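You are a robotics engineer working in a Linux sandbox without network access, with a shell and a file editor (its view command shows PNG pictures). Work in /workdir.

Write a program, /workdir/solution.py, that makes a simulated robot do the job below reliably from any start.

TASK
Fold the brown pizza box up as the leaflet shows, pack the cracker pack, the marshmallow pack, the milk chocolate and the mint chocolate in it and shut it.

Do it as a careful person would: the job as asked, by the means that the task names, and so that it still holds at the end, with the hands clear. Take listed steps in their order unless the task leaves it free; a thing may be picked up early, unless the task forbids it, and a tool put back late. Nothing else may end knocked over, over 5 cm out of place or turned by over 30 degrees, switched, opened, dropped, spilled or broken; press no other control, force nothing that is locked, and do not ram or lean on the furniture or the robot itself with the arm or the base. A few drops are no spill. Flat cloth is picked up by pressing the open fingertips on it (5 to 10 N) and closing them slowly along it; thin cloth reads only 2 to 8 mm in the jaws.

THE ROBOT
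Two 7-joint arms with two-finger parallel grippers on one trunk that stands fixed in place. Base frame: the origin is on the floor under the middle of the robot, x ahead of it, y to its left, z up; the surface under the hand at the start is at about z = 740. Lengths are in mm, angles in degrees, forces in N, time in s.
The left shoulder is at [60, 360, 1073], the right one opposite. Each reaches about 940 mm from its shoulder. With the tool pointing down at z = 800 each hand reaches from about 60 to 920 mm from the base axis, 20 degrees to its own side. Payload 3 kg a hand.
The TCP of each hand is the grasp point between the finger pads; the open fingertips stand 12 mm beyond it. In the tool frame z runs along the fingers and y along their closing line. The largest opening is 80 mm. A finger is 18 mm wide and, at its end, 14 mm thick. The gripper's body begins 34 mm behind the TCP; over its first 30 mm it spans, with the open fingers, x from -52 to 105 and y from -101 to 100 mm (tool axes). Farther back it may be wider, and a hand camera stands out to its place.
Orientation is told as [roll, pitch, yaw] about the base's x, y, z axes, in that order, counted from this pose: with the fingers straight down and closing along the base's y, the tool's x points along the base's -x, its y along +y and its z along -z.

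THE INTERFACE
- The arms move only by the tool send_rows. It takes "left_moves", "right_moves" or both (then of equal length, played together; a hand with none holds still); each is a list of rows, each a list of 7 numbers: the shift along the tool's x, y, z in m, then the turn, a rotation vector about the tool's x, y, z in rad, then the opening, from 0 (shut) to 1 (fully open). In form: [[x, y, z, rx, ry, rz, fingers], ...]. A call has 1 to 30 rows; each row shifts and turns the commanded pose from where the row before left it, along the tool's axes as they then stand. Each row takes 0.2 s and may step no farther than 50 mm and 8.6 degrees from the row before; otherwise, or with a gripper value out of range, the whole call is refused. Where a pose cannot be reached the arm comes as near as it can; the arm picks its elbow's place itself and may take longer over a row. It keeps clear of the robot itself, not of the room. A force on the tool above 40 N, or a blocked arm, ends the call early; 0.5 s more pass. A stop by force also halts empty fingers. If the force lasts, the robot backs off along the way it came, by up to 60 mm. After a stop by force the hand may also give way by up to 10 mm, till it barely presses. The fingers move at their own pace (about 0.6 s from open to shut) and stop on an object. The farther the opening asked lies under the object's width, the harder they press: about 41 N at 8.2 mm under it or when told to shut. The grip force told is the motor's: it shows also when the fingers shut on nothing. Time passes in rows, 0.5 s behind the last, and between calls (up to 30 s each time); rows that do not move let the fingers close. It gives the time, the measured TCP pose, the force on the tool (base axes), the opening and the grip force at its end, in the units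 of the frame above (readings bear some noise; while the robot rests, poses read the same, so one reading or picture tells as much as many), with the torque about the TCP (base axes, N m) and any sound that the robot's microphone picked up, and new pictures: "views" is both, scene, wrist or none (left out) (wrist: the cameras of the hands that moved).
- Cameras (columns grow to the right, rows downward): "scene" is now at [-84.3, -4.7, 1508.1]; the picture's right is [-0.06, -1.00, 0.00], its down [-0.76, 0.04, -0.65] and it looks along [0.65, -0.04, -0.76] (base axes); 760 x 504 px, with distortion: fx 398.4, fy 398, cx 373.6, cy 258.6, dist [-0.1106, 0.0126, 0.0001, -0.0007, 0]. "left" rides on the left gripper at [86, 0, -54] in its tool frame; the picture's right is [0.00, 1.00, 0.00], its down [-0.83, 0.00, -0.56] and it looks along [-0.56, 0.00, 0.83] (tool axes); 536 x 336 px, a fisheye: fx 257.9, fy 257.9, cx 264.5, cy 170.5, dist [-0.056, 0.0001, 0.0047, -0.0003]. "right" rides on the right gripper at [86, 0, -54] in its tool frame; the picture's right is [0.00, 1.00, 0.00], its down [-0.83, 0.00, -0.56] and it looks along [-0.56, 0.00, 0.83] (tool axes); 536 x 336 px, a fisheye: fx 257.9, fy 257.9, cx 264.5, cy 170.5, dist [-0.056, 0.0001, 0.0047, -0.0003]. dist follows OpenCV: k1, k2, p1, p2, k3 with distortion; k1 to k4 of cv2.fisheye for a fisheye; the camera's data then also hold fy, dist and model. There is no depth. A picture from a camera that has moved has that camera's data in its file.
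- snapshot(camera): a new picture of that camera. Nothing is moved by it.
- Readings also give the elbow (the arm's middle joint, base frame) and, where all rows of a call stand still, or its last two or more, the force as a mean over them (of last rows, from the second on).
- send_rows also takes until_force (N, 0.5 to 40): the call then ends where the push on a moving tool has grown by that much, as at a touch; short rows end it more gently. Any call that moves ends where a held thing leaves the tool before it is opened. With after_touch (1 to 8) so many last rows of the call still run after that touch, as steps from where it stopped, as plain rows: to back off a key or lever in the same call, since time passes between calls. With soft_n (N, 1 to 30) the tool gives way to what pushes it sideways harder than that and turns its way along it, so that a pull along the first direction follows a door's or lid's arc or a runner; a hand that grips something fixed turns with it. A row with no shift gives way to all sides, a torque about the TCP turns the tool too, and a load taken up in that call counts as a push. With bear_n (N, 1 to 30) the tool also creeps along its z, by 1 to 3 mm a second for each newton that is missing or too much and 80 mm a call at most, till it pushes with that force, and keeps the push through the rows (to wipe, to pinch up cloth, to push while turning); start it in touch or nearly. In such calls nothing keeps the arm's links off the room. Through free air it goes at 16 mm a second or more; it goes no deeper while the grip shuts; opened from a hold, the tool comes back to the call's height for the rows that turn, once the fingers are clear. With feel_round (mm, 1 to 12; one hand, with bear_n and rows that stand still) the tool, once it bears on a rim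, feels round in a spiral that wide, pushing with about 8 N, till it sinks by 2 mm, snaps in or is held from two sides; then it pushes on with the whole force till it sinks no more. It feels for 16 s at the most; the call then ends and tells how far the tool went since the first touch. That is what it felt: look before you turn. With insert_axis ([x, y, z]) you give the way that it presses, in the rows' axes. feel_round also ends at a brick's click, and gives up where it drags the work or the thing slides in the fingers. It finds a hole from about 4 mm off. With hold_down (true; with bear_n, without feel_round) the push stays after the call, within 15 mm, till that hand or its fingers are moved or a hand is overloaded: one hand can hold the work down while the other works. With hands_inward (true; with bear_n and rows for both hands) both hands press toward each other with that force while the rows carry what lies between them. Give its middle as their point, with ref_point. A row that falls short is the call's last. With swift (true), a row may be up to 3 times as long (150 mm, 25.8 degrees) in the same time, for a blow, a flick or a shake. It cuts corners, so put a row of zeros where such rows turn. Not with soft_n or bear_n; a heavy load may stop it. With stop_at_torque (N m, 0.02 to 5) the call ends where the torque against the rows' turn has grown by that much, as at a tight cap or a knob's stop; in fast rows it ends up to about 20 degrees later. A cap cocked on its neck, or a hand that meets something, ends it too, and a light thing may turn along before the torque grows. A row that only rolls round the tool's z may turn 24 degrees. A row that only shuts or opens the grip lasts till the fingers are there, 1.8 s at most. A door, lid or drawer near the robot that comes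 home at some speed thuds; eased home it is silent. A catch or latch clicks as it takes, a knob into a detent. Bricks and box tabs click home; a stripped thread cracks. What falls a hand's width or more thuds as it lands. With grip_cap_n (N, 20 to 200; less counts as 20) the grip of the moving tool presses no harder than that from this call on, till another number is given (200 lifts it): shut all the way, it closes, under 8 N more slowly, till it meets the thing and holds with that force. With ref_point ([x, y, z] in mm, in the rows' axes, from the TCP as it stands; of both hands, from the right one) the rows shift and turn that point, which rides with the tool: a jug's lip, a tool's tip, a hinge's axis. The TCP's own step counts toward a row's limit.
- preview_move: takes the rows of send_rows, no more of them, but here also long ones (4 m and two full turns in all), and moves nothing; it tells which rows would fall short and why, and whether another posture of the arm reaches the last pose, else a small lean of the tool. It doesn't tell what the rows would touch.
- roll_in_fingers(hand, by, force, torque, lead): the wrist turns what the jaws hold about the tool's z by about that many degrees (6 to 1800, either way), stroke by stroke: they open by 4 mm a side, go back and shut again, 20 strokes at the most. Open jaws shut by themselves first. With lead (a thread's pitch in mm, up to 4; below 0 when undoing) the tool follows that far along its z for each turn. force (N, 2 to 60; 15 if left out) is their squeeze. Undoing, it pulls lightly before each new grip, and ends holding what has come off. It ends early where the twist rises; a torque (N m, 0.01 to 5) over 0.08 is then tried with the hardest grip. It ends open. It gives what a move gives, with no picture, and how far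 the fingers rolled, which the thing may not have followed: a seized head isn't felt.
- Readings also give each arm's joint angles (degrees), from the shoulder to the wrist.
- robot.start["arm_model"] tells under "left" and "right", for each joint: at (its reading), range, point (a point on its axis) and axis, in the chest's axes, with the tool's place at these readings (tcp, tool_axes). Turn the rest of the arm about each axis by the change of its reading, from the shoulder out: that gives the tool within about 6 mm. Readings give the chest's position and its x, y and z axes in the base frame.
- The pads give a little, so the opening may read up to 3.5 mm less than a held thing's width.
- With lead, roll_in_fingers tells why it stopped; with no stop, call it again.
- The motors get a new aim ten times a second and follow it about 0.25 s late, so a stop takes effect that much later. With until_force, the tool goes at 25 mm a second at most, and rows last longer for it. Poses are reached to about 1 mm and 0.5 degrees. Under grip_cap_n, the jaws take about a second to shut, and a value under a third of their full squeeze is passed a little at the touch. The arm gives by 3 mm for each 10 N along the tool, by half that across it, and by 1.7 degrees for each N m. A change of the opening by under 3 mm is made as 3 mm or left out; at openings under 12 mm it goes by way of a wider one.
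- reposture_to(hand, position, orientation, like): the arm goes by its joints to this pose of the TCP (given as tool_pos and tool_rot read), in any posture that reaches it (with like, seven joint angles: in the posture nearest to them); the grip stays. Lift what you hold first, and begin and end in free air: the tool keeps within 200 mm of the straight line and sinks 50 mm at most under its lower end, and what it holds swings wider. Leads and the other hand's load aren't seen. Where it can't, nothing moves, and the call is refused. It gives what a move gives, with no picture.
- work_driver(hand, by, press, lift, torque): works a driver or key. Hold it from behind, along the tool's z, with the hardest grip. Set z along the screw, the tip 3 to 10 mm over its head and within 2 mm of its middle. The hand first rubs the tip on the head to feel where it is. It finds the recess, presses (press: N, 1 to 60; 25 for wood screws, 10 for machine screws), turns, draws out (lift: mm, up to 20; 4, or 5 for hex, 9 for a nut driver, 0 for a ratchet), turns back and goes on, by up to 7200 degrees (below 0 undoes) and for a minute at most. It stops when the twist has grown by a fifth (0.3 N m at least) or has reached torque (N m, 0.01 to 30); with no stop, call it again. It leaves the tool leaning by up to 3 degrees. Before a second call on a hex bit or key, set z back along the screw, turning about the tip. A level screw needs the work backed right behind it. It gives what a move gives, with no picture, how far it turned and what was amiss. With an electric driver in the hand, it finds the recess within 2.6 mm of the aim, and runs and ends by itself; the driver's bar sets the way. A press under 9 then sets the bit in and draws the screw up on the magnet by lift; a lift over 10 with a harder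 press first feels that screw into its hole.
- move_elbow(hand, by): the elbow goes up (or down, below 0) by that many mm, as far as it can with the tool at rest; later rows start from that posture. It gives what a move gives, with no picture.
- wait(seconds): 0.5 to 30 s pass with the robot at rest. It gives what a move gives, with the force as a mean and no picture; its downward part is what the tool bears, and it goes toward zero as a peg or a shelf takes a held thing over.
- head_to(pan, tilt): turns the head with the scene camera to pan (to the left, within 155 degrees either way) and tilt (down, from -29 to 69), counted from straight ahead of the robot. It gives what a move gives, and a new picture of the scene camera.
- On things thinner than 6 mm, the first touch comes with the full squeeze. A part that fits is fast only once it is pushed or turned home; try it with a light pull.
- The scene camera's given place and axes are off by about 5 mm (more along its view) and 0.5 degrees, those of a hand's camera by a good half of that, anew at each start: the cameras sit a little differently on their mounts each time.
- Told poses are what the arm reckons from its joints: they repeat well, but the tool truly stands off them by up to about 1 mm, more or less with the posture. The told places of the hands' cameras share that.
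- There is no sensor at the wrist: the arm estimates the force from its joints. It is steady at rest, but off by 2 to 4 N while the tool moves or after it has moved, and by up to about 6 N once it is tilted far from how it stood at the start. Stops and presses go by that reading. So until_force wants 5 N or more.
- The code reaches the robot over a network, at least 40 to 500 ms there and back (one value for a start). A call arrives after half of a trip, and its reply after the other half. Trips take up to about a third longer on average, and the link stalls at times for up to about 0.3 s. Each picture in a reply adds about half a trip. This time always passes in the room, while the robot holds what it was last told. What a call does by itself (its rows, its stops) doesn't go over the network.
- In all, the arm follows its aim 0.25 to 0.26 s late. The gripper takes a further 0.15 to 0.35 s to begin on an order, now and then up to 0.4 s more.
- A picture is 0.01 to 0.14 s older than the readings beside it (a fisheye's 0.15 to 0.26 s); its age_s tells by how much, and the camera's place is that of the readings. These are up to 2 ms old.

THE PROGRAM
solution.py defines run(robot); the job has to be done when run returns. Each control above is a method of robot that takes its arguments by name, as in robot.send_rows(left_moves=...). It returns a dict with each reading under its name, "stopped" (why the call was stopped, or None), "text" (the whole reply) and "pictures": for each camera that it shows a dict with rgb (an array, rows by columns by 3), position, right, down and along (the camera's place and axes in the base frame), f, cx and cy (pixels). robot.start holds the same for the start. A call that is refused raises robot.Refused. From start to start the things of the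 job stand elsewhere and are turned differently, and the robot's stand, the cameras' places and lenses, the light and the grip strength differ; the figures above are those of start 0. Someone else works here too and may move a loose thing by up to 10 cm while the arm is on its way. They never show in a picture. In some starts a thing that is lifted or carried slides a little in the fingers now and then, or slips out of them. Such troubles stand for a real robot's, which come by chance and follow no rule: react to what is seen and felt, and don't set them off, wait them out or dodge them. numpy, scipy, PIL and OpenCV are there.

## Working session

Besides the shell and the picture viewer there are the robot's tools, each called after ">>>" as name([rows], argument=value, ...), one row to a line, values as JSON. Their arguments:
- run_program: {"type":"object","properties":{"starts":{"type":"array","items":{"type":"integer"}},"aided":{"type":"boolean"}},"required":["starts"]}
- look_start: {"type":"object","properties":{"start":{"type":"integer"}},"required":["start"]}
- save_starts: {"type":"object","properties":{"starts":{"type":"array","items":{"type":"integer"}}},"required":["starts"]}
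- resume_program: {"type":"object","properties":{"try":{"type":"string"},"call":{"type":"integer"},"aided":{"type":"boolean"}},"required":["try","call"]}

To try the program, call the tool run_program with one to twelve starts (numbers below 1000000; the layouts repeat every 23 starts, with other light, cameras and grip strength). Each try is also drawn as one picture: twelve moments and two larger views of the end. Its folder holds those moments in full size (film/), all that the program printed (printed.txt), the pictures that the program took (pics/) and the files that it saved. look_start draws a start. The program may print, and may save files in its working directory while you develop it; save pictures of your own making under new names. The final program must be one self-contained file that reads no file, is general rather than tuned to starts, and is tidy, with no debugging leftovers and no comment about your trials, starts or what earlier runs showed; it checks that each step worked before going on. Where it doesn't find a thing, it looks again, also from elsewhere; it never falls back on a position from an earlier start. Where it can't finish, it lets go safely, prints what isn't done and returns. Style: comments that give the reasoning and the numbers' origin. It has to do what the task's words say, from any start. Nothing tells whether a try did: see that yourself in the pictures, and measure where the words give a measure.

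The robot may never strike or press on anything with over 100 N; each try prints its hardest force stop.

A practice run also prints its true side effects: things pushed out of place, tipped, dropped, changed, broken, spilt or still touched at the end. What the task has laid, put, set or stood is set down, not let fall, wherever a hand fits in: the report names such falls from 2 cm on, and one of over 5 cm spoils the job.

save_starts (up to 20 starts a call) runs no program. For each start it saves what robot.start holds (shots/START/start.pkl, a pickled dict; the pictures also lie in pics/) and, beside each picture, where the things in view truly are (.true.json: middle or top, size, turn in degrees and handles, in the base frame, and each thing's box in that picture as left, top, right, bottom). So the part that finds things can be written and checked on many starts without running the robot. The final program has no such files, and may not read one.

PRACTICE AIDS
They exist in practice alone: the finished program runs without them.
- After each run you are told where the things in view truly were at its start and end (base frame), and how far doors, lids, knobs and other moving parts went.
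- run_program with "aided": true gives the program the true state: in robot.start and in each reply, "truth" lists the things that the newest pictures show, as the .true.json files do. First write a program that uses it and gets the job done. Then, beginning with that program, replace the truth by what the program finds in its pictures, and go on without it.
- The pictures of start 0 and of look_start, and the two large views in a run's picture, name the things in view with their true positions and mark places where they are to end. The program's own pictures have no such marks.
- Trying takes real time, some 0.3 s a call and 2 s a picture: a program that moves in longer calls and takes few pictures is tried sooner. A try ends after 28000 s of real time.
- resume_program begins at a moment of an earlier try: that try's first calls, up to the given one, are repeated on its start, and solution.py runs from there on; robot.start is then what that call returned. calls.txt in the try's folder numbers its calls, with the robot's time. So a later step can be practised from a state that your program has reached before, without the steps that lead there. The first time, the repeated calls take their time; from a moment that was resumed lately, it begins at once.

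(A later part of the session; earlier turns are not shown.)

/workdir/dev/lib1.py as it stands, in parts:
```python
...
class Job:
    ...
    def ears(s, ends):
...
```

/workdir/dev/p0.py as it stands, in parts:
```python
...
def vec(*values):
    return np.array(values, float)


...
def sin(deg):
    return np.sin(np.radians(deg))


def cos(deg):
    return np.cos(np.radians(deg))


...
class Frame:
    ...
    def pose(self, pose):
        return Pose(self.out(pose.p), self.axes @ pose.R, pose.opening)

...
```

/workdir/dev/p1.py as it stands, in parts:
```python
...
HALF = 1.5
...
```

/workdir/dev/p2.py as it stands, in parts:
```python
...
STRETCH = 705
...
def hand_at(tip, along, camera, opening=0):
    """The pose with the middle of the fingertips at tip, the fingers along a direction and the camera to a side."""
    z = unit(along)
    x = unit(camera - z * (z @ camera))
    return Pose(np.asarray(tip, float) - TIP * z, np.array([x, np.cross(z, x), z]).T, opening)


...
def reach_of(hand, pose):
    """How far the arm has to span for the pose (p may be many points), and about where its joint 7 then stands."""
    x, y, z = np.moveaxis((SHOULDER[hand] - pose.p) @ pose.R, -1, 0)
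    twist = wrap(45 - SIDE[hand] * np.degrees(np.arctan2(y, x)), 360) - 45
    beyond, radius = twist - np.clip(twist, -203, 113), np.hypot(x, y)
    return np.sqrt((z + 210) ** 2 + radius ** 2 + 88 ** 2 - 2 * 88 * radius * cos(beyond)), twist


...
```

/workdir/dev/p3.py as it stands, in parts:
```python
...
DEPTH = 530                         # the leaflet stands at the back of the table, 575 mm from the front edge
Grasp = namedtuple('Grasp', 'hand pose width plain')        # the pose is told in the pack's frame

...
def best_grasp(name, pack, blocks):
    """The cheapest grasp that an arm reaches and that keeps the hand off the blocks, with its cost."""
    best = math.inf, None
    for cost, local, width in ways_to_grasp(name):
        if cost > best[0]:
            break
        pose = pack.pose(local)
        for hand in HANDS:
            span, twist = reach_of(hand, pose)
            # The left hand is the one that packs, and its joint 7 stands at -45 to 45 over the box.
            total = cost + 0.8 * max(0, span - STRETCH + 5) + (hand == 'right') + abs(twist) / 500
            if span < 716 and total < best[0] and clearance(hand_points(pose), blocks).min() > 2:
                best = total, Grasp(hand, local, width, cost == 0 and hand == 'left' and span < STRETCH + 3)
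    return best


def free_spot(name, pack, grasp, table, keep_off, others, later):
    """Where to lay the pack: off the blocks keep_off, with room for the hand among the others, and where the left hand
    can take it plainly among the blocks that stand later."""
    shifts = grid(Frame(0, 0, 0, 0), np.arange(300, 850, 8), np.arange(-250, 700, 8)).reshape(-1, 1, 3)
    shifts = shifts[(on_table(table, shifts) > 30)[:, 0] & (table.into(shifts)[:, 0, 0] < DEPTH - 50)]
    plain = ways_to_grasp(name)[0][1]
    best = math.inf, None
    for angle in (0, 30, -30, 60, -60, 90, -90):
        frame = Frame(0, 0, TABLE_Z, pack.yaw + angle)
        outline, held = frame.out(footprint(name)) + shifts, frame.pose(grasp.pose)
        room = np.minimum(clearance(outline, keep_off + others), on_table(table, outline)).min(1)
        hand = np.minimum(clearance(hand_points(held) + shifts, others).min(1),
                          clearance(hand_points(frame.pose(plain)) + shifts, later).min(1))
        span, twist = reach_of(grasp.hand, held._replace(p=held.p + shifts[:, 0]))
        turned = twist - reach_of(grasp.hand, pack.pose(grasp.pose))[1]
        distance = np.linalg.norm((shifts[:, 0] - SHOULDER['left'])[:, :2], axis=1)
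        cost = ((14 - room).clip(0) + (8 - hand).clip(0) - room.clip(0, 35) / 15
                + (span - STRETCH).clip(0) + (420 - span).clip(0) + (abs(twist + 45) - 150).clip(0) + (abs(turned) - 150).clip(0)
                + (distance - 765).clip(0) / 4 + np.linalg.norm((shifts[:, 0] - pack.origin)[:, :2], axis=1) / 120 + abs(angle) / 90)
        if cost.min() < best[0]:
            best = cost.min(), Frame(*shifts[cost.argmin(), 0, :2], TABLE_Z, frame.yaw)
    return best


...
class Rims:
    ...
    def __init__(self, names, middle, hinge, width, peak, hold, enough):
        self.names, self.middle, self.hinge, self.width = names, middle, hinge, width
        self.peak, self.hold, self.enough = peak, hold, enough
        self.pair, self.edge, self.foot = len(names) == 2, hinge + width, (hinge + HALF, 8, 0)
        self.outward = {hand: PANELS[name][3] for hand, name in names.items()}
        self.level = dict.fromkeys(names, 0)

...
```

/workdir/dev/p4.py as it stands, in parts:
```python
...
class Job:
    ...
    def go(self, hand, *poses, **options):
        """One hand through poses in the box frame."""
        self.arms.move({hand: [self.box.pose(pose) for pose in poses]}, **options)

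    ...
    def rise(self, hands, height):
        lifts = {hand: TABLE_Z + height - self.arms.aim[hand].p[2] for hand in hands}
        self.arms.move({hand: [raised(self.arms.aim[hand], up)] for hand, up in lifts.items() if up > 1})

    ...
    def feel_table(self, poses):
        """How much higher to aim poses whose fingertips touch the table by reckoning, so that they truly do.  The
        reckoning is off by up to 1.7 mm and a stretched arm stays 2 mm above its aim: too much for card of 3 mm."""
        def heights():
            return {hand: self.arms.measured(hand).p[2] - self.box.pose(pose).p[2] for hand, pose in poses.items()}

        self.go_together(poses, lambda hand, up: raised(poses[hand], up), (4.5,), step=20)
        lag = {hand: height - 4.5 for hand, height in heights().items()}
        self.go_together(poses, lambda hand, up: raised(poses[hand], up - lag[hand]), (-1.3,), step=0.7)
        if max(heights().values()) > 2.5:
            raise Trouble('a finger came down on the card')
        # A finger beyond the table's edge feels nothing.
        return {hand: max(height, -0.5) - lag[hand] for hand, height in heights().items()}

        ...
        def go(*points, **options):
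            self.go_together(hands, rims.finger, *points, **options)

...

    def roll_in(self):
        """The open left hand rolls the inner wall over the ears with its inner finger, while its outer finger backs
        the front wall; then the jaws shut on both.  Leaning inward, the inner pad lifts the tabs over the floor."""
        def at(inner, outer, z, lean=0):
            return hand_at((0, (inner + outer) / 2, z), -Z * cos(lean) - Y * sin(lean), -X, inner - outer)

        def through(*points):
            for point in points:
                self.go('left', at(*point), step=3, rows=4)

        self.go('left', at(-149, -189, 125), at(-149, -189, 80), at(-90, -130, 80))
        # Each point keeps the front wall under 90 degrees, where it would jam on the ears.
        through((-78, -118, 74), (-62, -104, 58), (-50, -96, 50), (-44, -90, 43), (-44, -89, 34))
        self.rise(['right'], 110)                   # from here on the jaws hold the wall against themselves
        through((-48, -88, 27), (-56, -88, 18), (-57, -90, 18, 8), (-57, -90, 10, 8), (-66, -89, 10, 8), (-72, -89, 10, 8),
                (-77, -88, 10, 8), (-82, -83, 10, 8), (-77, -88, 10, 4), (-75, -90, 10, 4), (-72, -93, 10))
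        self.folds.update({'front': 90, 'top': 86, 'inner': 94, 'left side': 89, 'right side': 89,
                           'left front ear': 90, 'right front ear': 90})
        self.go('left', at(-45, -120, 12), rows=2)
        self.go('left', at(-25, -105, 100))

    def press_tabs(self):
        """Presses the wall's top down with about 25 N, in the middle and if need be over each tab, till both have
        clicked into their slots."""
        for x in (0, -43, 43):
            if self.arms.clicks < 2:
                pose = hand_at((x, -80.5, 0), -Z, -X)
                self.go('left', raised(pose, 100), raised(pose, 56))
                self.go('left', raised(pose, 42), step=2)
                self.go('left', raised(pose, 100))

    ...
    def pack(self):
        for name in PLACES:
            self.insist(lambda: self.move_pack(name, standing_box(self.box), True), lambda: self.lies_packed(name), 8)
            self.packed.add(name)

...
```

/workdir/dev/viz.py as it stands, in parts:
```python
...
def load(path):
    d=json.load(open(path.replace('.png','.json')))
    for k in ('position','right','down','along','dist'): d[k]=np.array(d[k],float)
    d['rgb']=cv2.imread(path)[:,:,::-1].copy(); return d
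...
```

```bash
cd /workdir && cp dev/p3.py dev/p3_049.py && cp dev/p4.py dev/p4_049.py && python3 - <<'E'
import re
p3=open('dev/p3.py').read()
p3=p3.replace("(hinge + HALF, 8, 0)","(hinge + HALF, 3, 0)")
p3=p3.replace("Grasp = namedtuple('Grasp', 'hand pose width plain')        # the pose is told in the pack's frame",
 "Grasp = namedtuple('Grasp', 'hand pose width plain twist')  # the pose is told in the pack's frame; twist is joint 7")
p3=p3.replace("""            total = cost + 0.8 * max(0, span - STRETCH + 5) + (hand == 'right') + abs(twist) / 500
""","""            total = (cost + 0.8 * max(0, span - STRETCH + 5) + (hand == 'right')
                     + abs(twist) / 500 + max(0, abs(twist + 45) - 158) / 3)
""")
p3=p3.replace("cost == 0 and hand == 'left' and span < STRETCH + 3)","cost == 0 and hand == 'left' and span < STRETCH + 3, twist)")
p3=p3.replace("""        turned = twist - reach_of(grasp.hand, pack.pose(grasp.pose))[1]
""","")
p3=p3.replace("""                + (span - STRETCH).clip(0) + (420 - span).clip(0) + (abs(twist + 45) - 150).clip(0) + (abs(turned) - 150).clip(0)
""","""                + (span - STRETCH).clip(0) + (420 - span).clip(0)
                + (abs(twist + 45) - 150).clip(0) + (abs(twist - grasp.twist) - 150).clip(0)
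""")
open('dev/p3.py','w').write(p3)
p4=open('dev/p4.py').read()
p4=p4.replace("(-1.3,), step=0.7)","(-0.5,), step=0.7)")
p4=p4.replace("""        # A finger beyond the table's edge feels nothing.
        return {hand: max(height, -0.5) - lag[hand] for hand, height in heights().items()}""",
"""        return {hand: height - lag[hand] for hand, height in heights().items()}""")
open('dev/p4.py','w').write(p4)
E
cat dev/hook.py; cat dev/x2.py; cat dev/mkres.py; python3 -c "
import pickle
s=pickle.load(open('shots/0/start.pkl','rb'));print(s.keys())"
```

```text
# ===== development hooks (not part of the final program) =====
import pickle as _pk, time as _tm
_log = open('log.txt', 'w')
def _w(*a, show=False):
    print(*a, file=_log, flush=True)
    if show: print(*a)
def _r(v, d=0): return np.round(np.array(v, float), d).tolist() if d else np.round(np.array(v, float)).astype(int).tolist()
_NM = {'front wall': 'front', 'wall top': 'top', 'inner wall': 'inner', 'back wall': 'back', 'lid flap': 'flap'}
_RANGE = [[-164.0, 164.0], [-99.0, 99.0], [-164.0, 164.0], [6.0, 174.0], [-164.0, 164.0], [-33.0, 179.0], [-209.0, 119.0]]
class _Spy:
    def __init__(s, robot):
        s.r, s.start, s.Refused, s.n, s.t, s.truth, s.pic = robot, robot.start, robot.Refused, 0, 0, {}, 0
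    def __getattr__(s, name):
        def call(**k):
            s.n += 1
            try: r = getattr(s.r, name)(**k)
            except s.Refused as e:
                _w(s.n, name, 'REFUSED', str(e)[:200], show=True); raise
            s.t = r.get('time_s', s.t)
            for t in r.get('truth') or []:
                o = s.truth.get(t['name'])
                if o and t['name'] in (*PACKS, 'brown pizza box') and np.linalg.norm(vec(*t['centre']) - o['centre']) > 8: _w('      MOVED', t['name'], _r(o['centre']), _r(t['centre']), 'since', o['at'], 'tilt', t.get('tilt'))
                s.truth[t['name']] = dict(t, at=s.n)
            if name == 'snapshot': _w(s.n, 'snapshot', k['camera']); return r
            what = ''.join(h[0].upper() + str(len(k[h + '_moves'])) for h in HANDS if h + '_moves' in k) or name + ' ' + k.get('hand', '')
            notes = [l for l in r['text'].split('\n') if 'heard' in l or 'out of reach' in l]
            j = _job[0]; loc = (lambda p: j.box.into(p)) if j and j.box else (lambda p: p); rot = (lambda f: f @ j.box.axes) if j and j.box else (lambda f: f)
            _w(s.n, f't{s.t:.0f}', what, *[f"| {_r(loc(vec(*r[h + '_tool_pos'])))} F{_r(rot(vec(*r[h + '_contact_force'])))} o{r[h + '_opening']:.1f}" for h in HANDS],
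               *([_r(r[k['hand'] + '_joint angles'])] if 'hand' in k else []), (r['stopped'] or '')[:75], *[l[-90:] for l in notes],
               *[f'LIM{h[0]}{i + 1}={q:.0f}' for h in HANDS for i, (q, (lo, hi)) in enumerate(zip(r[h + '_joint angles'], _RANGE)) if min(q - lo, hi - q) < 8])
            if name == 'send_rows' and set(_stack) & set(_TRACE):
                for cam in _TRACE[(set(_stack) & set(_TRACE)).pop()].split():
                    s.n += 1
                    for t in s.r.snapshot(camera=cam).get('truth') or []: s.truth[t['name']] = dict(t, at=s.n)
                b = s.truth.get('brown pizza box')
                _w('        true', {''.join(w[0] for w in k.split()): v for k, v in _true_state(s)[1].items()}, b and (_r(loc(vec(*b['centre']))), b.get('tilt')))
            if (r['stopped'] and 'until_force' not in k) or any('reach' in l for l in notes): print(s.n, _stack[-1:], (r['stopped'] or '')[:60], *[l[-75:] for l in notes])
            return r
        return call
_job, _stack, _looks, _TRACE = [None], [], [], {}
def _true_state(spy):
    T = {k: t for k, t in spy.truth.items() if t['at'] >= spy.n - 1}
    ang = {k[16:]: round(t['now']) for k, t in T.items() if k.startswith('brown pizza box ') and 'now' in t and abs(t['now']) > 2}
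    return T, ang
def _wrap(name):
    f = getattr(Job, name)
    def g(self, *a, **k):
        _job[0] = self; _stack.append(name); spy = self.robot; c0 = _tm.process_time()
        _w('  ' * len(_stack) + '>>', name, *[x for x in a if isinstance(x, (str, dict)) and len(str(x)) < 40])
        try: return f(self, *a, **k)
        except Exception as e:
            _w('   !!', name, repr(e)[:150])
            if not isinstance(e, Trouble) and len(_stack) == 1: import traceback; _w(traceback.format_exc()[-900:], show=True)
            raise
        finally:
            _stack.pop()
            if name in ('locate', 'survey'):
                T, ang = _true_state(spy); b = T.get('brown pizza box') or spy.truth.get('brown pizza box')
                e = b and self.box and _r([*self.box.into(vec(*b['centre']))[:2], wrap(b['yaw'] - self.box.yaw)], 1)
                _w(spy.n, f't{spy.t:.0f}', _stack[:1], 'box', self.box and _r([*self.box.origin[:2], self.box.yaw]), 'err', e, 'share', sorted(set(_shares))[::-1][:3], 'true', ang, 'est', {k: round(v) for k, v in self.folds.items()})
                _shares.clear()
                _looks.append(dict(n=spy.n, step=list(_stack), box=self.box and (*self.box.origin, self.box.yaw), folds=dict(self.folds), mounts=dict(self.mounts), card=self.card, truth=T,
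                                   table=self.table and (*self.table.origin, self.table.yaw), packs={k: (*f.origin, f.yaw) for k, f in self.packs.items()},
                                   pics=[(v.name, v.picture) for v in self.views]))
                _pk.dump(_looks, open('looks.pkl', 'wb'))
            if name == 'measure': _w('      ->', a[0], round(self.angle(a[0])))
            if name in ('see_packs', 'find_packs'):
                for p, fr in self.packs.items():
                    t = spy.truth.get(p)
                    if t and t['at'] == spy.n: _w('      ', p, _r([*fr.origin[:2], fr.yaw]), 'err', _r([*fr.into(vec(*t['centre']))[:2], wrap(t['yaw'] - fr.yaw, 180)], 1), 'z', t['centre'][2])
            if not _stack: print(name, spy.n, f't{spy.t:.0f}', end='; ')
    setattr(Job, name, g)
for _n, _f in list(vars(Job).items()):
    if callable(_f) and _n not in '__init__ go go_together rise fly view blocks_beside blocks_now blocks_later grasp_for lies_handy spot_for check_pinch work_room stand_aside insist angle supports held_frame end_overhangs'.split(): _wrap(_n)
_shares, _sm, _mf = [], share_met, measure_fold
def share_met(*a):
    v = _sm(*a); _shares.append(round(float(v), 2)); return v
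def measure_fold(*a):
    r = _mf(*a); _w('      measured', a[3], r[0], 'q', round(float(r[1]), 2)); return r
_run = run
def run(robot):
    _run(_Spy(robot))
_TRACE.update(raise_rims='scene left')
"""mkres.py TRY N 'python body using job' -> dev/res.py: restores the job's state from the look at call N of that try."""
import sys, pickle, numpy as np
t, n, body = sys.argv[1], int(sys.argv[2]), sys.argv[3]
L = pickle.load(open(f'/workdir/runs/{t}/looks.pkl', 'rb'))
l = [x for x in L if x['n'] <= n][-1]
f = lambda v: [float(x) for x in v]
src = f'''

def _run(robot):
    job = Job(robot)
    job.mounts = {{k: np.array(v) for k, v in { {k: f(v) for k, v in l['mounts'].items()} }.items()}}
    job.card = {{k: np.array(v) for k, v in { {k: f(v) for k, v in l['card'].items()} }.items()}}
    job.box, job.table = Frame(*{f(l['box'])}), Frame(*{f(l['table'])})
    job.places = plan_places(job.table)
    job.folds = { {k: float(v) for k, v in l['folds'].items()} }
    job.packs = {{k: Frame(*v) for k, v in { {k: f(v) for k, v in l['packs'].items()} }.items()}}
    for h in HANDS: job.arms.aim[h] = job.arms.aim[h]._replace(opening=80 if job.arms.opening(h) > 70 else job.arms.opening(h))
    try:
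''' + ''.join('        ' + line + '\n' for line in body.split('\n')) + '''    except (Trouble, robot.Refused) as e:
        print('TROUBLE', e)
'''
open('/workdir/dev/res.py', 'w').write(src)
print(l['n'], l['step'])
dict_keys(['stopped', 'text', 'time_s', 'left_tool_pos', 'left_tool_rot', 'left_contact_force', 'left_moment', 'left_opening', 'left_grip_force', 'left_joint angles', 'left_elbow', 'right_tool_pos', 'right_tool_rot', 'right_contact_force', 'right_moment', 'right_opening', 'right_grip_force', 'right_joint angles', 'right_elbow', 'chest position', 'chest axes', 'head pan, tilt', 'pictures', 'arm_model'])
```

```bash
cd /workdir && ls runs | tail -14; grep -n -E ">> |!!" runs/049_start21/log.txt | sed -n 1,80p | cut -c1-150 | tail -50
```

```text
045_start17
046_start0
046_start17
046_start4
046_start6
047_start0
047_start1
047_start11
047_start6
048_start0
049_start0
049_start11
049_start21
049_start6
165:      >> feel_table
177:    >> look
184:      >> locate
186:  >> fold_sides
187:    >> fold_pair side
188:      >> keep_place
189:      >> raise_rims
191:        >> feel_table
194:        >> buckle
207:        >> push_over left
212:        >> push_over right
219:      >> rims_stand
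220:        >> look
227:          >> locate
229:        >> measure left side
232:        >> measure right side
235:  >> fold_ears
236:    >> turn_ears
237:      >> keep_place
249:    >> look
256:      >> locate
258:    >> measure left front ear
261:    >> measure right back ear
264:    >> turn_ears
265:      >> keep_place
277:    >> look
284:      >> locate
286:    >> measure left back ear
289:    >> measure right front ear
292:  >> fold_front
293:    >> keep_place
294:    >> hold_down
297:    >> lift_front
305:    >> crease_top
314:    >> roll_in
335:    >> press_tabs
345:    >> look
352:      >> locate
354:    >> measure inner
357:    >> press_tabs
367:    >> look
374:      >> locate
376:    >> measure inner
379:    >> press_tabs
389:    >> look
396:      >> locate
398:    >> measure inner
401:    >> press_tabs
411:    >> look
418:      >> locate
```

```bash
cd /workdir && sed -n 284,345p runs/049_start21/log.txt | cut -c1-210; for s in 0 6 11; do echo == $s; awk '/>> crease_top/{f=1} f{print} />> look/{if(f)exit}' runs/049_start$s/log.txt | cut -c1-170; done
```

```text
      >> locate
165 t303 ['fold_ears'] box [496, -100, -89] err [-0.1, 1.1, -1.1] share [0.54] true {'right back ear': 84, 'right side': 82, 'left back ear': 87, 'right front ear': 84, 'left side': 83, 'left front ear': 88} es
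    >> measure left back ear
      measured left back ear 87 q 0.45
      -> left back ear 87
    >> measure right front ear
      measured right front ear 90 q 0.21
      -> right front ear 86
  >> fold_front
    >> keep_place
    >> hold_down
166 t308 R9 | [-130, 42, 232] F[0, -1, 0] o80.0 | [7, 216, 28] F[0, 1, 0] o80.0 
167 t309 R4 | [-130, 41, 232] F[0, -1, 0] o80.0 | [7, 216, 19] F[0, -5, 15] o80.0 
    >> lift_front
168 t312 L14 | [-2, -204, 31] F[0, -1, 2] o0.0 | [7, 216, 19] F[-1, -4, 14] o80.0 
169 t314 L4 | [-1, -203, 4] F[1, -1, 2] o0.0 | [7, 216, 19] F[0, -4, 14] o80.0 
170 t316 L7 | [-1, -192, 3] F[0, -5, 1] o0.0 | [7, 217, 18] F[0, -2, 14] o80.0 
171 t318 L9 | [-1, -190, 30] F[2, -6, 0] o0.0 | [7, 217, 18] F[-1, 1, 13] o80.0 
172 t325 L28 | [-1, -66, 108] F[-1, -3, 2] o0.0 | [7, 218, 18] F[0, 1, 14] o80.0 
173 t328 wait  | [-1, -66, 108] F[-1, -3, 2] o0.0 | [7, 218, 18] F[-1, 1, 13] o80.0 
174 t331 L11 | [-1, -179, 122] F[1, -1, 1] o0.0 | [7, 218, 18] F[0, 1, 14] o80.0 
    >> crease_top
175 t334 L12 | [-1, -161, 120] F[0, -1, 0] o60.5 | [7, 218, 18] F[-1, 1, 13] o80.0 
176 t336 L5 | [-1, -133, 75] F[0, -1, 1] o60.5 | [7, 218, 18] F[0, 1, 14] o80.0 
177 t337 L2 | [-2, -134, 75] F[1, -1, 2] o2.8 | [7, 218, 18] F[-1, 1, 13] o80.0 
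178 t343 L25 | [-1, -92, 63] F[1, -3, 6] o2.8 | [7, 217, 18] F[-1, 1, 13] o80.0 
179 t347 wait  | [-1, -92, 63] F[1, -3, 6] o2.8 | [7, 217, 18] F[-1, 1, 13] o80.0 
180 t348 L5 | [-1, -108, 77] F[1, 1, -1] o2.8 | [7, 217, 18] F[-1, 0, 13] o80.0 
181 t350 L2 | [-1, -108, 78] F[0, 1, 0] o29.8 | [7, 217, 18] F[0, 0, 14] o80.0 
182 t351 L3 | [-1, -116, 120] F[1, 0, 0] o29.8 | [7, 217, 18] F[-1, 0, 13] o80.0 
    >> roll_in
183 t352 L6 | [-1, -111, 92] F[0, -1, 2] o39.7 | [7, 217, 18] F[0, 0, 14] o80.0 
184 t354 L5 | [-1, -99, 86] F[-1, 0, 3] o39.7 | [7, 217, 18] F[-1, 0, 14] o80.0 
185 t356 L8 | [-1, -83, 72] F[0, 0, 5] o42.8 | [7, 217, 18] F[0, 0, 14] o80.0 
186 t358 L5 | [-1, -76, 65] F[-2, -5, 9] o44.6 | [7, 217, 18] F[0, 1, 14] o80.0 
187 t359 L4 | [1, -70, 61] F[-1, -7, 15] o44.0 | [7, 217, 18] F[-1, 1, 13] o80.0 
188 t361 L4 | [2, -69, 56] F[-1, -7, 23] o44.3 | [7, 217, 18] F[-1, 1, 13] o80.0 
189 t362 R3 | [1, -67, 53] F[2, -4, 16] o45.0 | [7, 215, 111] F[0, 0, -2] o80.0 
190 t363 L4 | [1, -67, 50] F[-1, -2, 24] o39.7 | [7, 215, 110] F[-1, 0, -2] o80.0 
191 t364 L4 | [-1, -72, 31] F[0, 2, 4] o31.9 | [7, 215, 110] F[-1, -1, -2] o80.0 
192 t366 L4 | [-1, -72, 31] F[0, -1, 1] o32.5 | [7, 215, 110] F[-1, 0, -2] o80.0 
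193 t367 L4 | [-1, -73, 24] F[0, -1, 6] o32.5 | [7, 215, 110] F[-1, 0, -2] o80.0 
194 t369 L4 | [-1, -76, 23] F[1, 0, 3] o26.4 | [7, 215, 110] F[-1, 0, -2] o80.0 
195 t370 L4 | [-1, -79, 24] F[1, 1, 3] o22.0 | [7, 215, 110] F[-1, 0, -2] o80.0 
196 t372 L4 | [-1, -82, 24] F[0, 0, 4] o13.6 | [7, 215, 110] F[-1, 0, -2] o80.0 
197 t374 L4 | [-1, -82, 24] F[0, -1, 5] o10.8 | [7, 215, 110] F[-1, 0, -2] o80.0 
198 t376 L4 | [-1, -82, 23] F[1, 0, 2] o12.7 | [7, 215, 110] F[-1, 0, -1] o80.0 
199 t378 L4 | [-1, -82, 23] F[1, -1, 3] o9.9 | [7, 215, 110] F[-2, 0, -2] o80.0 
200 t379 L4 | [-1, -83, 23] F[2, 0, 1] o21.4 | [7, 215, 110] F[-2, 1, -2] o80.0 
201 t380 L2 | [-1, -83, 25] F[2, 0, 1] o75.3 | [7, 215, 110] F[-2, 1, -2] o80.0 
202 t382 L3 | [-1, -65, 113] F[2, 0, 0] o80.0 | [7, 216, 110] F[-2, 1, -2] o80.0 
    >> press_tabs
203 t383 L3 | [-1, -81, 70] F[1, 1, 6] o0.0 | [7, 215, 110] F[-2, 0, -1] o80.0 
204 t385 L7 | [0, -78, 63] F[-4, 2, 21] o0.0 | [7, 215, 110] F[-2, 0, -1] o80.0 
205 t386 L2 | [-1, -80, 112] F[1, 0, 0] o0.0 | [7, 216, 110] F[-1, 0, -2] o80.0 
206 t388 L4 | [-44, -81, 70] F[0, 0, 6] o0.0 | [7, 215, 110] F[-1, 1, 0] o80.0 
207 t390 L7 | [-44, -79, 63] F[-4, 0, 23] o0.0 | [7, 215, 111] F[-1, 1, 0] o80.0 
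208 t391 L2 | [-44, -81, 112] F[0, 0, 1] o0.0 | [7, 215, 110] F[-1, 1, -2] o80.0 
209 t392 L5 | [43, -81, 70] F[0, 1, 6] o0.0 | [7, 215, 111] F[-1, 0, -1] o80.0 
210 t394 L7 | [43, -79, 64] F[-6, 1, 22] o0.0 | [7, 215, 111] F[-1, 0, -1] o80.0 
211 t395 L2 | [42, -81, 112] F[0, -1, 0] o0.0 | [7, 215, 110] F[-1, 1, 0] o80.0 
    >> look
== 0
    >> crease_top
155 t300 L12 | [2, -161, 120] F[2, 0, 1] o60.3 | [7, 217, 18] F[1, 0, 14] o79.9 
156 t302 L5 | [1, -133, 75] F[3, 0, -1] o60.3 | [7, 217, 18] F[1, -1, 14] o79.9 
157 t304 L2 | [1, -133, 75] F[2, 0, -2] o2.7 | [7, 217, 18] F[1, 0, 14] o79.9 
158 t309 L25 | [1, -92, 62] F[0, 0, 7] o2.7 | [7, 217, 18] F[1, 0, 14] o79.9 
159 t313 wait  | [1, -92, 62] F[0, 0, 7] o2.7 | [7, 217, 18] F[0, 0, 14] o79.9 
160 t315 L5 | [1, -107, 77] F[0, 1, 1] o2.5 | [7, 217, 18] F[0, 0, 13] o79.9 
161 t316 L2 | [1, -108, 77] F[-1, 2, -1] o29.5 | [7, 217, 18] F[0, 0, 14] o79.9 
162 t317 L3 | [1, -116, 120] F[0, 2, 1] o29.5 | [7, 217, 18] F[0, 0, 13] o79.9 
    >> roll_in
163 t319 L6 | [1, -110, 92] F[2, -1, 3] o39.5 | [7, 217, 18] F[1, -1, 14] o79.9 
164 t320 L5 | [1, -98, 86] F[-1, 0, 1] o39.5 | [7, 217, 18] F[1, 0, 14] o79.9 
165 t323 L8 | [1, -82, 71] F[-3, 0, 6] o42.6 | [7, 217, 18] F[1, 0, 14] o79.9 
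166 t324 L5 | [1, -75, 65] F[-1, -4, 6] o44.9 | [7, 217, 18] F[0, 0, 13] o79.9 
167 t326 L4 | [2, -69, 60] F[-1, -7, 16] o44.8 | [7, 217, 18] F[0, 1, 13] o79.9 
168 t327 L4 | [2, -67, 51] F[1, -1, 16] o45.4 | [7, 217, 18] F[0, 0, 14] o79.9 
169 t328 R3 | [2, -66, 50] F[2, 0, 12] o45.5 | [7, 215, 109] F[1, -2, -2] o79.9 
170 t330 L4 | [1, -68, 39] F[1, 1, 3] o40.6 | [7, 215, 109] F[1, -2, -1] o79.9 
171 t331 L4 | [1, -72, 30] F[-1, 3, 4] o31.6 | [7, 215, 109] F[1, -2, -2] o79.9 
172 t332 L4 | [1, -72, 29] F[0, 1, 2] o32.1 | [7, 215, 109] F[1, -2, -2] o79.9 
173 t334 L4 | [1, -72, 21] F[1, 0, 2] o32.3 | [7, 215, 109] F[1, -2, -2] o79.9 
174 t335 L4 | [1, -76, 21] F[1, 0, 2] o24.1 | [7, 215, 109] F[1, -2, -2] o79.9 
175 t337 L4 | [0, -79, 21] F[-2, 0, 2] o17.6 | [7, 215, 109] F[1, -1, -2] o79.9 
176 t338 L4 | [1, -80, 21] F[-2, 1, 0] o14.1 | [7, 215, 109] F[2, -1, -1] o79.9 stopped in row 4 (left hand): the held thing left the tool; the commanded p
177 t340 L4R4 | [-1, -80, 22] F[1, 0, 0] o11.8 | [7, 215, 110] F[2, -1, -1] o79.9 
178 t342 L4 | [0, -80, 23] F[0, 3, 3] o9.9 | [7, 215, 110] F[2, -1, -2] o79.9 
179 t344 L4 | [-1, -81, 22] F[2, 2, 0] o11.3 | [7, 215, 110] F[2, -2, -1] o79.9 
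180 t345 L4 | [0, -81, 22] F[1, 1, -1] o15.3 | [7, 215, 110] F[2, -2, -1] o79.9 
181 t346 L4 | [0, -83, 22] F[-1, 1, -1] o21.3 | [7, 215, 110] F[2, -2, -1] o79.9 
182 t348 L2 | [0, -82, 24] F[0, 1, 2] o75.0 | [7, 215, 110] F[2, -2, -2] o79.9 
183 t349 L3 | [0, -65, 112] F[0, 0, -2] o79.9 | [7, 215, 110] F[3, -2, -1] o79.9 
    >> press_tabs
184 t351 L3 | [0, -81, 68] F[-3, 0, 2] o0.0 | [7, 215, 110] F[3, -1, -1] o79.9 
185 t352 L7 | [0, -80, 63] F[-5, -2, 26] o0.0 | [6, 215, 110] F[3, -1, -1] o79.9  heard: click, click
186 t354 L2 | [-1, -80, 111] F[0, -1, -1] o0.0 | [7, 215, 110] F[3, -1, -2] o79.9 
    >> look
== 6
    >> crease_top
157 t366 L12 | [0, -160, 119] F[-3, -1, -2] o59.4 | [6, 217, 18] F[0, 3, 13] o79.5 
158 t368 L5 | [0, -133, 74] F[-1, 0, -1] o59.4 | [6, 217, 18] F[-1, 4, 11] o79.5 
159 t370 L2 | [0, -133, 74] F[0, 1, -2] o2.6 | [6, 217, 18] F[0, 2, 13] o79.5 
160 t375 L25 | [1, -92, 63] F[1, -6, 7] o2.6 | [6, 217, 18] F[0, 2, 14] o79.5 
161 t379 wait  | [1, -92, 62] F[1, -6, 7] o2.6 | [6, 217, 18] F[0, 2, 13] o79.5 
162 t381 L5 | [1, -107, 77] F[1, 0, 0] o2.6 | [6, 217, 18] F[1, 1, 14] o79.5 
163 t383 L2 | [1, -107, 77] F[1, 0, 0] o29.6 | [6, 217, 18] F[0, 1, 14] o79.5 
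164 t385 L3 | [1, -115, 120] F[1, 0, 0] o29.6 | [6, 217, 18] F[1, 1, 14] o79.5 
    >> roll_in
165 t388 L6 | [1, -110, 91] F[-1, -1, -1] o39.4 | [6, 217, 18] F[0, 1, 14] o79.5 
166 t390 L5 | [1, -99, 86] F[0, -2, 1] o39.4 | [6, 217, 18] F[1, 1, 14] o79.5 
167 t393 L8 | [1, -83, 71] F[0, -1, 4] o42.6 | [6, 217, 18] F[1, 1, 14] o79.5 
168 t394 L5 | [1, -74, 64] F[1, -5, 5] o46.1 | [6, 217, 18] F[0, 1, 13] o79.5 
169 t396 L4 | [2, -68, 59] F[1, -6, 12] o45.8 | [6, 217, 18] F[0, 1, 13] o79.5 
170 t398 L4 | [1, -66, 46] F[1, -1, 3] o46.4 | [6, 217, 18] F[1, 1, 14] o79.5 
171 t399 R3 | [1, -65, 46] F[0, -1, 2] o46.4 | [6, 214, 110] F[1, 0, 0] o79.5 
172 t401 L4 | [1, -67, 40] F[2, 1, 5] o39.7 | [6, 215, 110] F[1, 1, 1] o79.5 
173 t403 L4 | [1, -71, 30] F[0, 1, 4] o31.9 | [6, 214, 110] F[1, 0, 1] o79.5 
174 t405 L4 | [0, -71, 30] F[2, -1, 0] o32.2 | [6, 215, 110] F[1, 0, 1] o79.5 
175 t406 L4 | [1, -72, 23] F[1, -2, 4] o32.2 | [6, 214, 110] F[1, 0, 1] o79.5 
176 t408 L4 | [1, -74, 23] F[1, 2, 5] o24.9 | [6, 214, 110] F[1, 0, 1] o79.5 
177 t410 L4 | [0, -78, 21] F[2, 0, 0] o17.1 | [6, 214, 110] F[1, 0, 1] o79.5 stopped in row 4 (left hand): the held thing left the tool; the commanded p
178 t412 L4R4 | [0, -79, 22] F[1, 0, -1] o17.1 | [7, 215, 110] F[1, 0, 0] o79.5 
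179 t414 L4 | [0, -80, 22] F[1, 1, 2] o11.9 | [7, 215, 110] F[1, 0, 0] o79.5  heard: click, click
180 t416 L4 | [0, -80, 23] F[1, 0, 3] o10.1 | [7, 215, 110] F[1, 0, 0] o79.5 
181 t418 L4 | [0, -82, 22] F[-1, 0, 0] o11.3 | [7, 215, 110] F[1, 0, 0] o79.5 
182 t419 L4 | [0, -82, 22] F[-1, 0, 0] o15.4 | [7, 215, 110] F[1, 0, 0] o79.5 
183 t421 L4 | [0, -82, 22] F[-1, 1, 0] o21.5 | [7, 215, 110] F[1, 0, 0] o79.5 
184 t423 L2 | [0, -82, 24] F[0, 0, -1] o75.1 | [7, 215, 110] F[1, 0, 0] o79.5 
185 t424 L3 | [0, -65, 111] F[0, -1, -2] o80.0 | [7, 215, 110] F[1, 0, 0] o79.5 
    >> press_tabs
    >> look
== 11
```

```bash
cd /workdir && python3 - <<'E'
p4=open('dev/p4.py').read()
a=p4.index("    def roll_in(self):"); b=p4.index("    def press_tabs(self):")
p4=p4[:a]+'''    def roll_in(self):
        """The open left hand sets the front wall upright with its outer finger and then swings about that fingertip, so
        that its inner finger rolls the inner wall over the ears.  Then the jaws shut on both walls; leaning inward,
        the inner pad lifts the tabs over the floor."""
        def at(y, z, opening, lean=0):              # y and z are the outer pad's
            across = Y * cos(lean) - Z * sin(lean)
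            return hand_at(vec(0, y, z) + opening / 2 * across, np.cross(across, X), -X, opening)

        def through(*points):
            for point in points:
                self.go('left', at(*point), step=3, rows=4)

        self.go('left', at(-160, 100, 42, -40), at(-150, 28, 42, -40))
        through((-104, 36, 42, -40), (-88, 41, 42, -40), (-88, 41, 43, -30), (-88, 42, 44, -20), (-89, 42, 45, -10), (-90, 43, 46), (-89, 34, 45))
        self.rise(['right'], 110)                   # from here on the jaws hold the wall against themselves
        through((-88, 27, 40), (-88, 18, 32), (-90, 20, 33, 8), (-90, 12, 33, 8), (-89, 11.5, 23, 8), (-89, 11, 17, 8),
                (-88, 11, 11, 8), (-83, 10, 1, 8), (-88, 10.5, 11, 4), (-90, 10.5, 15, 4), (-93, 10, 21))
        self.folds.update({'front': 90, 'top': 86, 'inner': 94, 'left side': 89, 'right side': 89,
                           'left front ear': 90, 'right front ear': 90})
        self.go('left', at(-120, 12, 75), rows=2)
        self.go('left', at(-105, 100, 80))

'''+p4[b:]
open('dev/p4.py','w').write(p4)
E
python3 - <<'E'
import numpy as np
Y=np.array([0,1,0.]);Z=np.array([0,0,1.]);X=np.array([1.,0,0])
l=np.radians(-40);ac=Y*np.cos(l)-Z*np.sin(l);print(np.cross(ac,X), -Z*np.cos(l)-Y*np.sin(l))
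E
echo "_TRACE.update(roll_in='left')" > dev/x2.py
python3 dev/mkres.py 049_start21 182 'job.folds.update(front=66, top=58)
job.roll_in()
job.press_tabs()
job.look()'; dev/mk.sh hook.py res.py x2.py; cat dev/mk.sh; grep -n "" runs/049_start21/calls.txt | sed -n 178,186p | cut -c1-120
```

```text
[ 0.          0.64278761 -0.76604444] [ 0.          0.64278761 -0.76604444]
165 ['fold_ears', 'look']
1800 ../solution.py
#!/bin/sh
# mk.sh [extra files]: builds solution.py
cd /workdir/dev && cat p0.py p1.py p1b.py p2.py p3.py p4.py "$@" > ../solution.py && python3 -c "import ast;ast.parse(open('../solution.py').read())" && wc -l ../solution.py
178:178 343.0 s send_rows
179:179 346.6 s wait
180:180 348.2 s send_rows
181:181 349.6 s send_rows
182:182 350.7 s send_rows
183:183 352.5 s send_rows
184:184 354.1 s send_rows
185:185 356.2 s send_rows
186:186 357.8 s send_rows
```

>>> resume_program(try="049_start21", call=182, aided=true)

```text
start 21: the program ran to its end; ended at 408 s after 59 calls; force stops 1, the hardest at 40 N; side effects: none; picture: runs/050_start21/film.png
truly, at the start (base frame, mm): brown pizza box middle [571.0, -134.0, 741.0], turned -151.0 degrees; cracker pack middle [923.0, -175.0, 751.0], turned 149.0 degrees; brown pizza box inside top [572.0, -135.0, 743.0], turned -151.0 degrees; marshmallow pack middle [798.0, 60.0, 752.0], turned 1.0 degrees; milk chocolate middle [748.0, -65.0, 748.0], turned -34.0 degrees; mint chocolate middle [663.0, 90.0, 748.0], turned -174.0 degrees; brown pizza box right lid wing middle [593.0, -367.0, 741.0], turned to 0.0 degrees (shut 90.0, open 0.0); brown pizza box right back ear middle [533.0, -278.0, 741.0], turned to 0.0 degrees (shut 90.0, open 0.0); brown pizza box inner wall middle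 [492.0, 9.0, 741.0], turned to -0.0 degrees (shut 90.0, open 0.0); brown pizza box left front ear middle [608.0, 12.0, 741.0], turned to -0.0 degrees (shut 90.0, open 0.0); brown pizza box wall top middle [505.0, -15.0, 741.0], turned to -0.0 degrees (shut 90.0, open 0.0); brown pizza box lid middle [673.0, -319.0, 741.0], turned to 0.0 degrees (shut 90.0, open 0.0); brown pizza box back wall middle [623.0, -229.0, 741.0], turned to -0.0 degrees (shut 90.0, open 0.0); brown pizza box front wall middle [519.0, -39.0, 741.0], turned to -0.0 degrees (shut 90.0, open 0.0); brown pizza box right side middle [480.0, -184.0, 741.0], turned to -0.0 degrees (shut 90.0, open 0.0); brown pizza box lid flap middle [720.0, -405.0, 741.0], turned to 0.0 degrees (shut 90.0, open 0.0)
truly, at the end (base frame, mm): brown pizza box middle [571.0, -132.0, 741.0], turned -151.0 degrees; cracker pack middle [757.0, 205.0, 751.0], turned -152.0 degrees; brown pizza box inside top [572.0, -134.0, 743.0], turned -151.0 degrees; marshmallow pack middle [779.0, 102.0, 752.0], turned 0.0 degrees; milk chocolate middle [820.0, 294.0, 748.0], turned 56.0 degrees; mint chocolate middle [663.0, 90.0, 748.0], turned -174.0 degrees; brown pizza box right back ear middle [532.0, -276.0, 742.0], turned to 0.1 degrees (shut 90.0, open 0.0); brown pizza box inner wall middle [492.0, 10.0, 742.0], turned to 0.1 degrees (shut 90.0, open 0.0); brown pizza box wall top middle [505.0, -14.0, 742.0], turned to -0.1 degrees (shut 90.0, open 0.0); brown pizza box front wall middle [519.0, -38.0, 742.0], turned to 0.0 degrees (shut 90.0, open 0.0); brown pizza box right side middle [480.0, -182.0, 742.0], turned to 0.0 degrees (shut 90.0, open 0.0); brown pizza box left front ear middle [608.0, 14.0, 742.0],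 turned to 0.0 degrees (shut 90.0, open 0.0); brown pizza box back wall middle [623.0, -227.0, 741.0], turned to 0.0 degrees (shut 90.0, open 0.0); brown pizza box right lid wing middle [592.0, -365.0, 742.0], turned to 0.0 degrees (shut 90.0, open 0.0); brown pizza box right front ear middle [428.0, -86.0, 742.0], turned to 0.1 degrees (shut 90.0, open 0.0); brown pizza box lid middle [672.0, -318.0, 742.0], turned to -0.0 degrees (shut 90.0, open 0.0)
truly, parts that move: brown pizza box right lid wing turns from 90 (shut) to 0 (open) degrees: 0 at the start, 0 to 0 on the way, 0 at the end; brown pizza box right back ear turns from 90 (shut) to 0 (open) degrees: 0 at the start, 0 to 0.1 on the way, 0.1 at the end; brown pizza box inner wall turns from 90 (shut) to 0 (open) degrees: -0 at the start, -0 to 0.1 on the way, 0.1 at the end; brown pizza box left front ear turns from 90 (shut) to 0 (open) degrees: -0 at the start, -0 to -0 on the way, 0 at the end; brown pizza box wall top turns from 90 (shut) to 0 (open) degrees: -0 at the start, -0.1 to -0 on the way, -0.1 at the end; brown pizza box lid turns from 90 (shut) to 0 (open) degrees: 0 at the start, 0 to 0 on the way, -0 at the end; brown pizza box back wall turns from 90 (shut) to 0 (open) degrees: -0 at the start, -0 to 0.1 on the way, 0 at the end; brown pizza box front wall turns from 90 (shut) to 0 (open) degrees: -0 at the start, -0 to 0.1 on the way, 0 at the end
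roll_in 44 t388; press_tabs 53 t402; look 59 t408; TROUBLE the box is not to be seen
```

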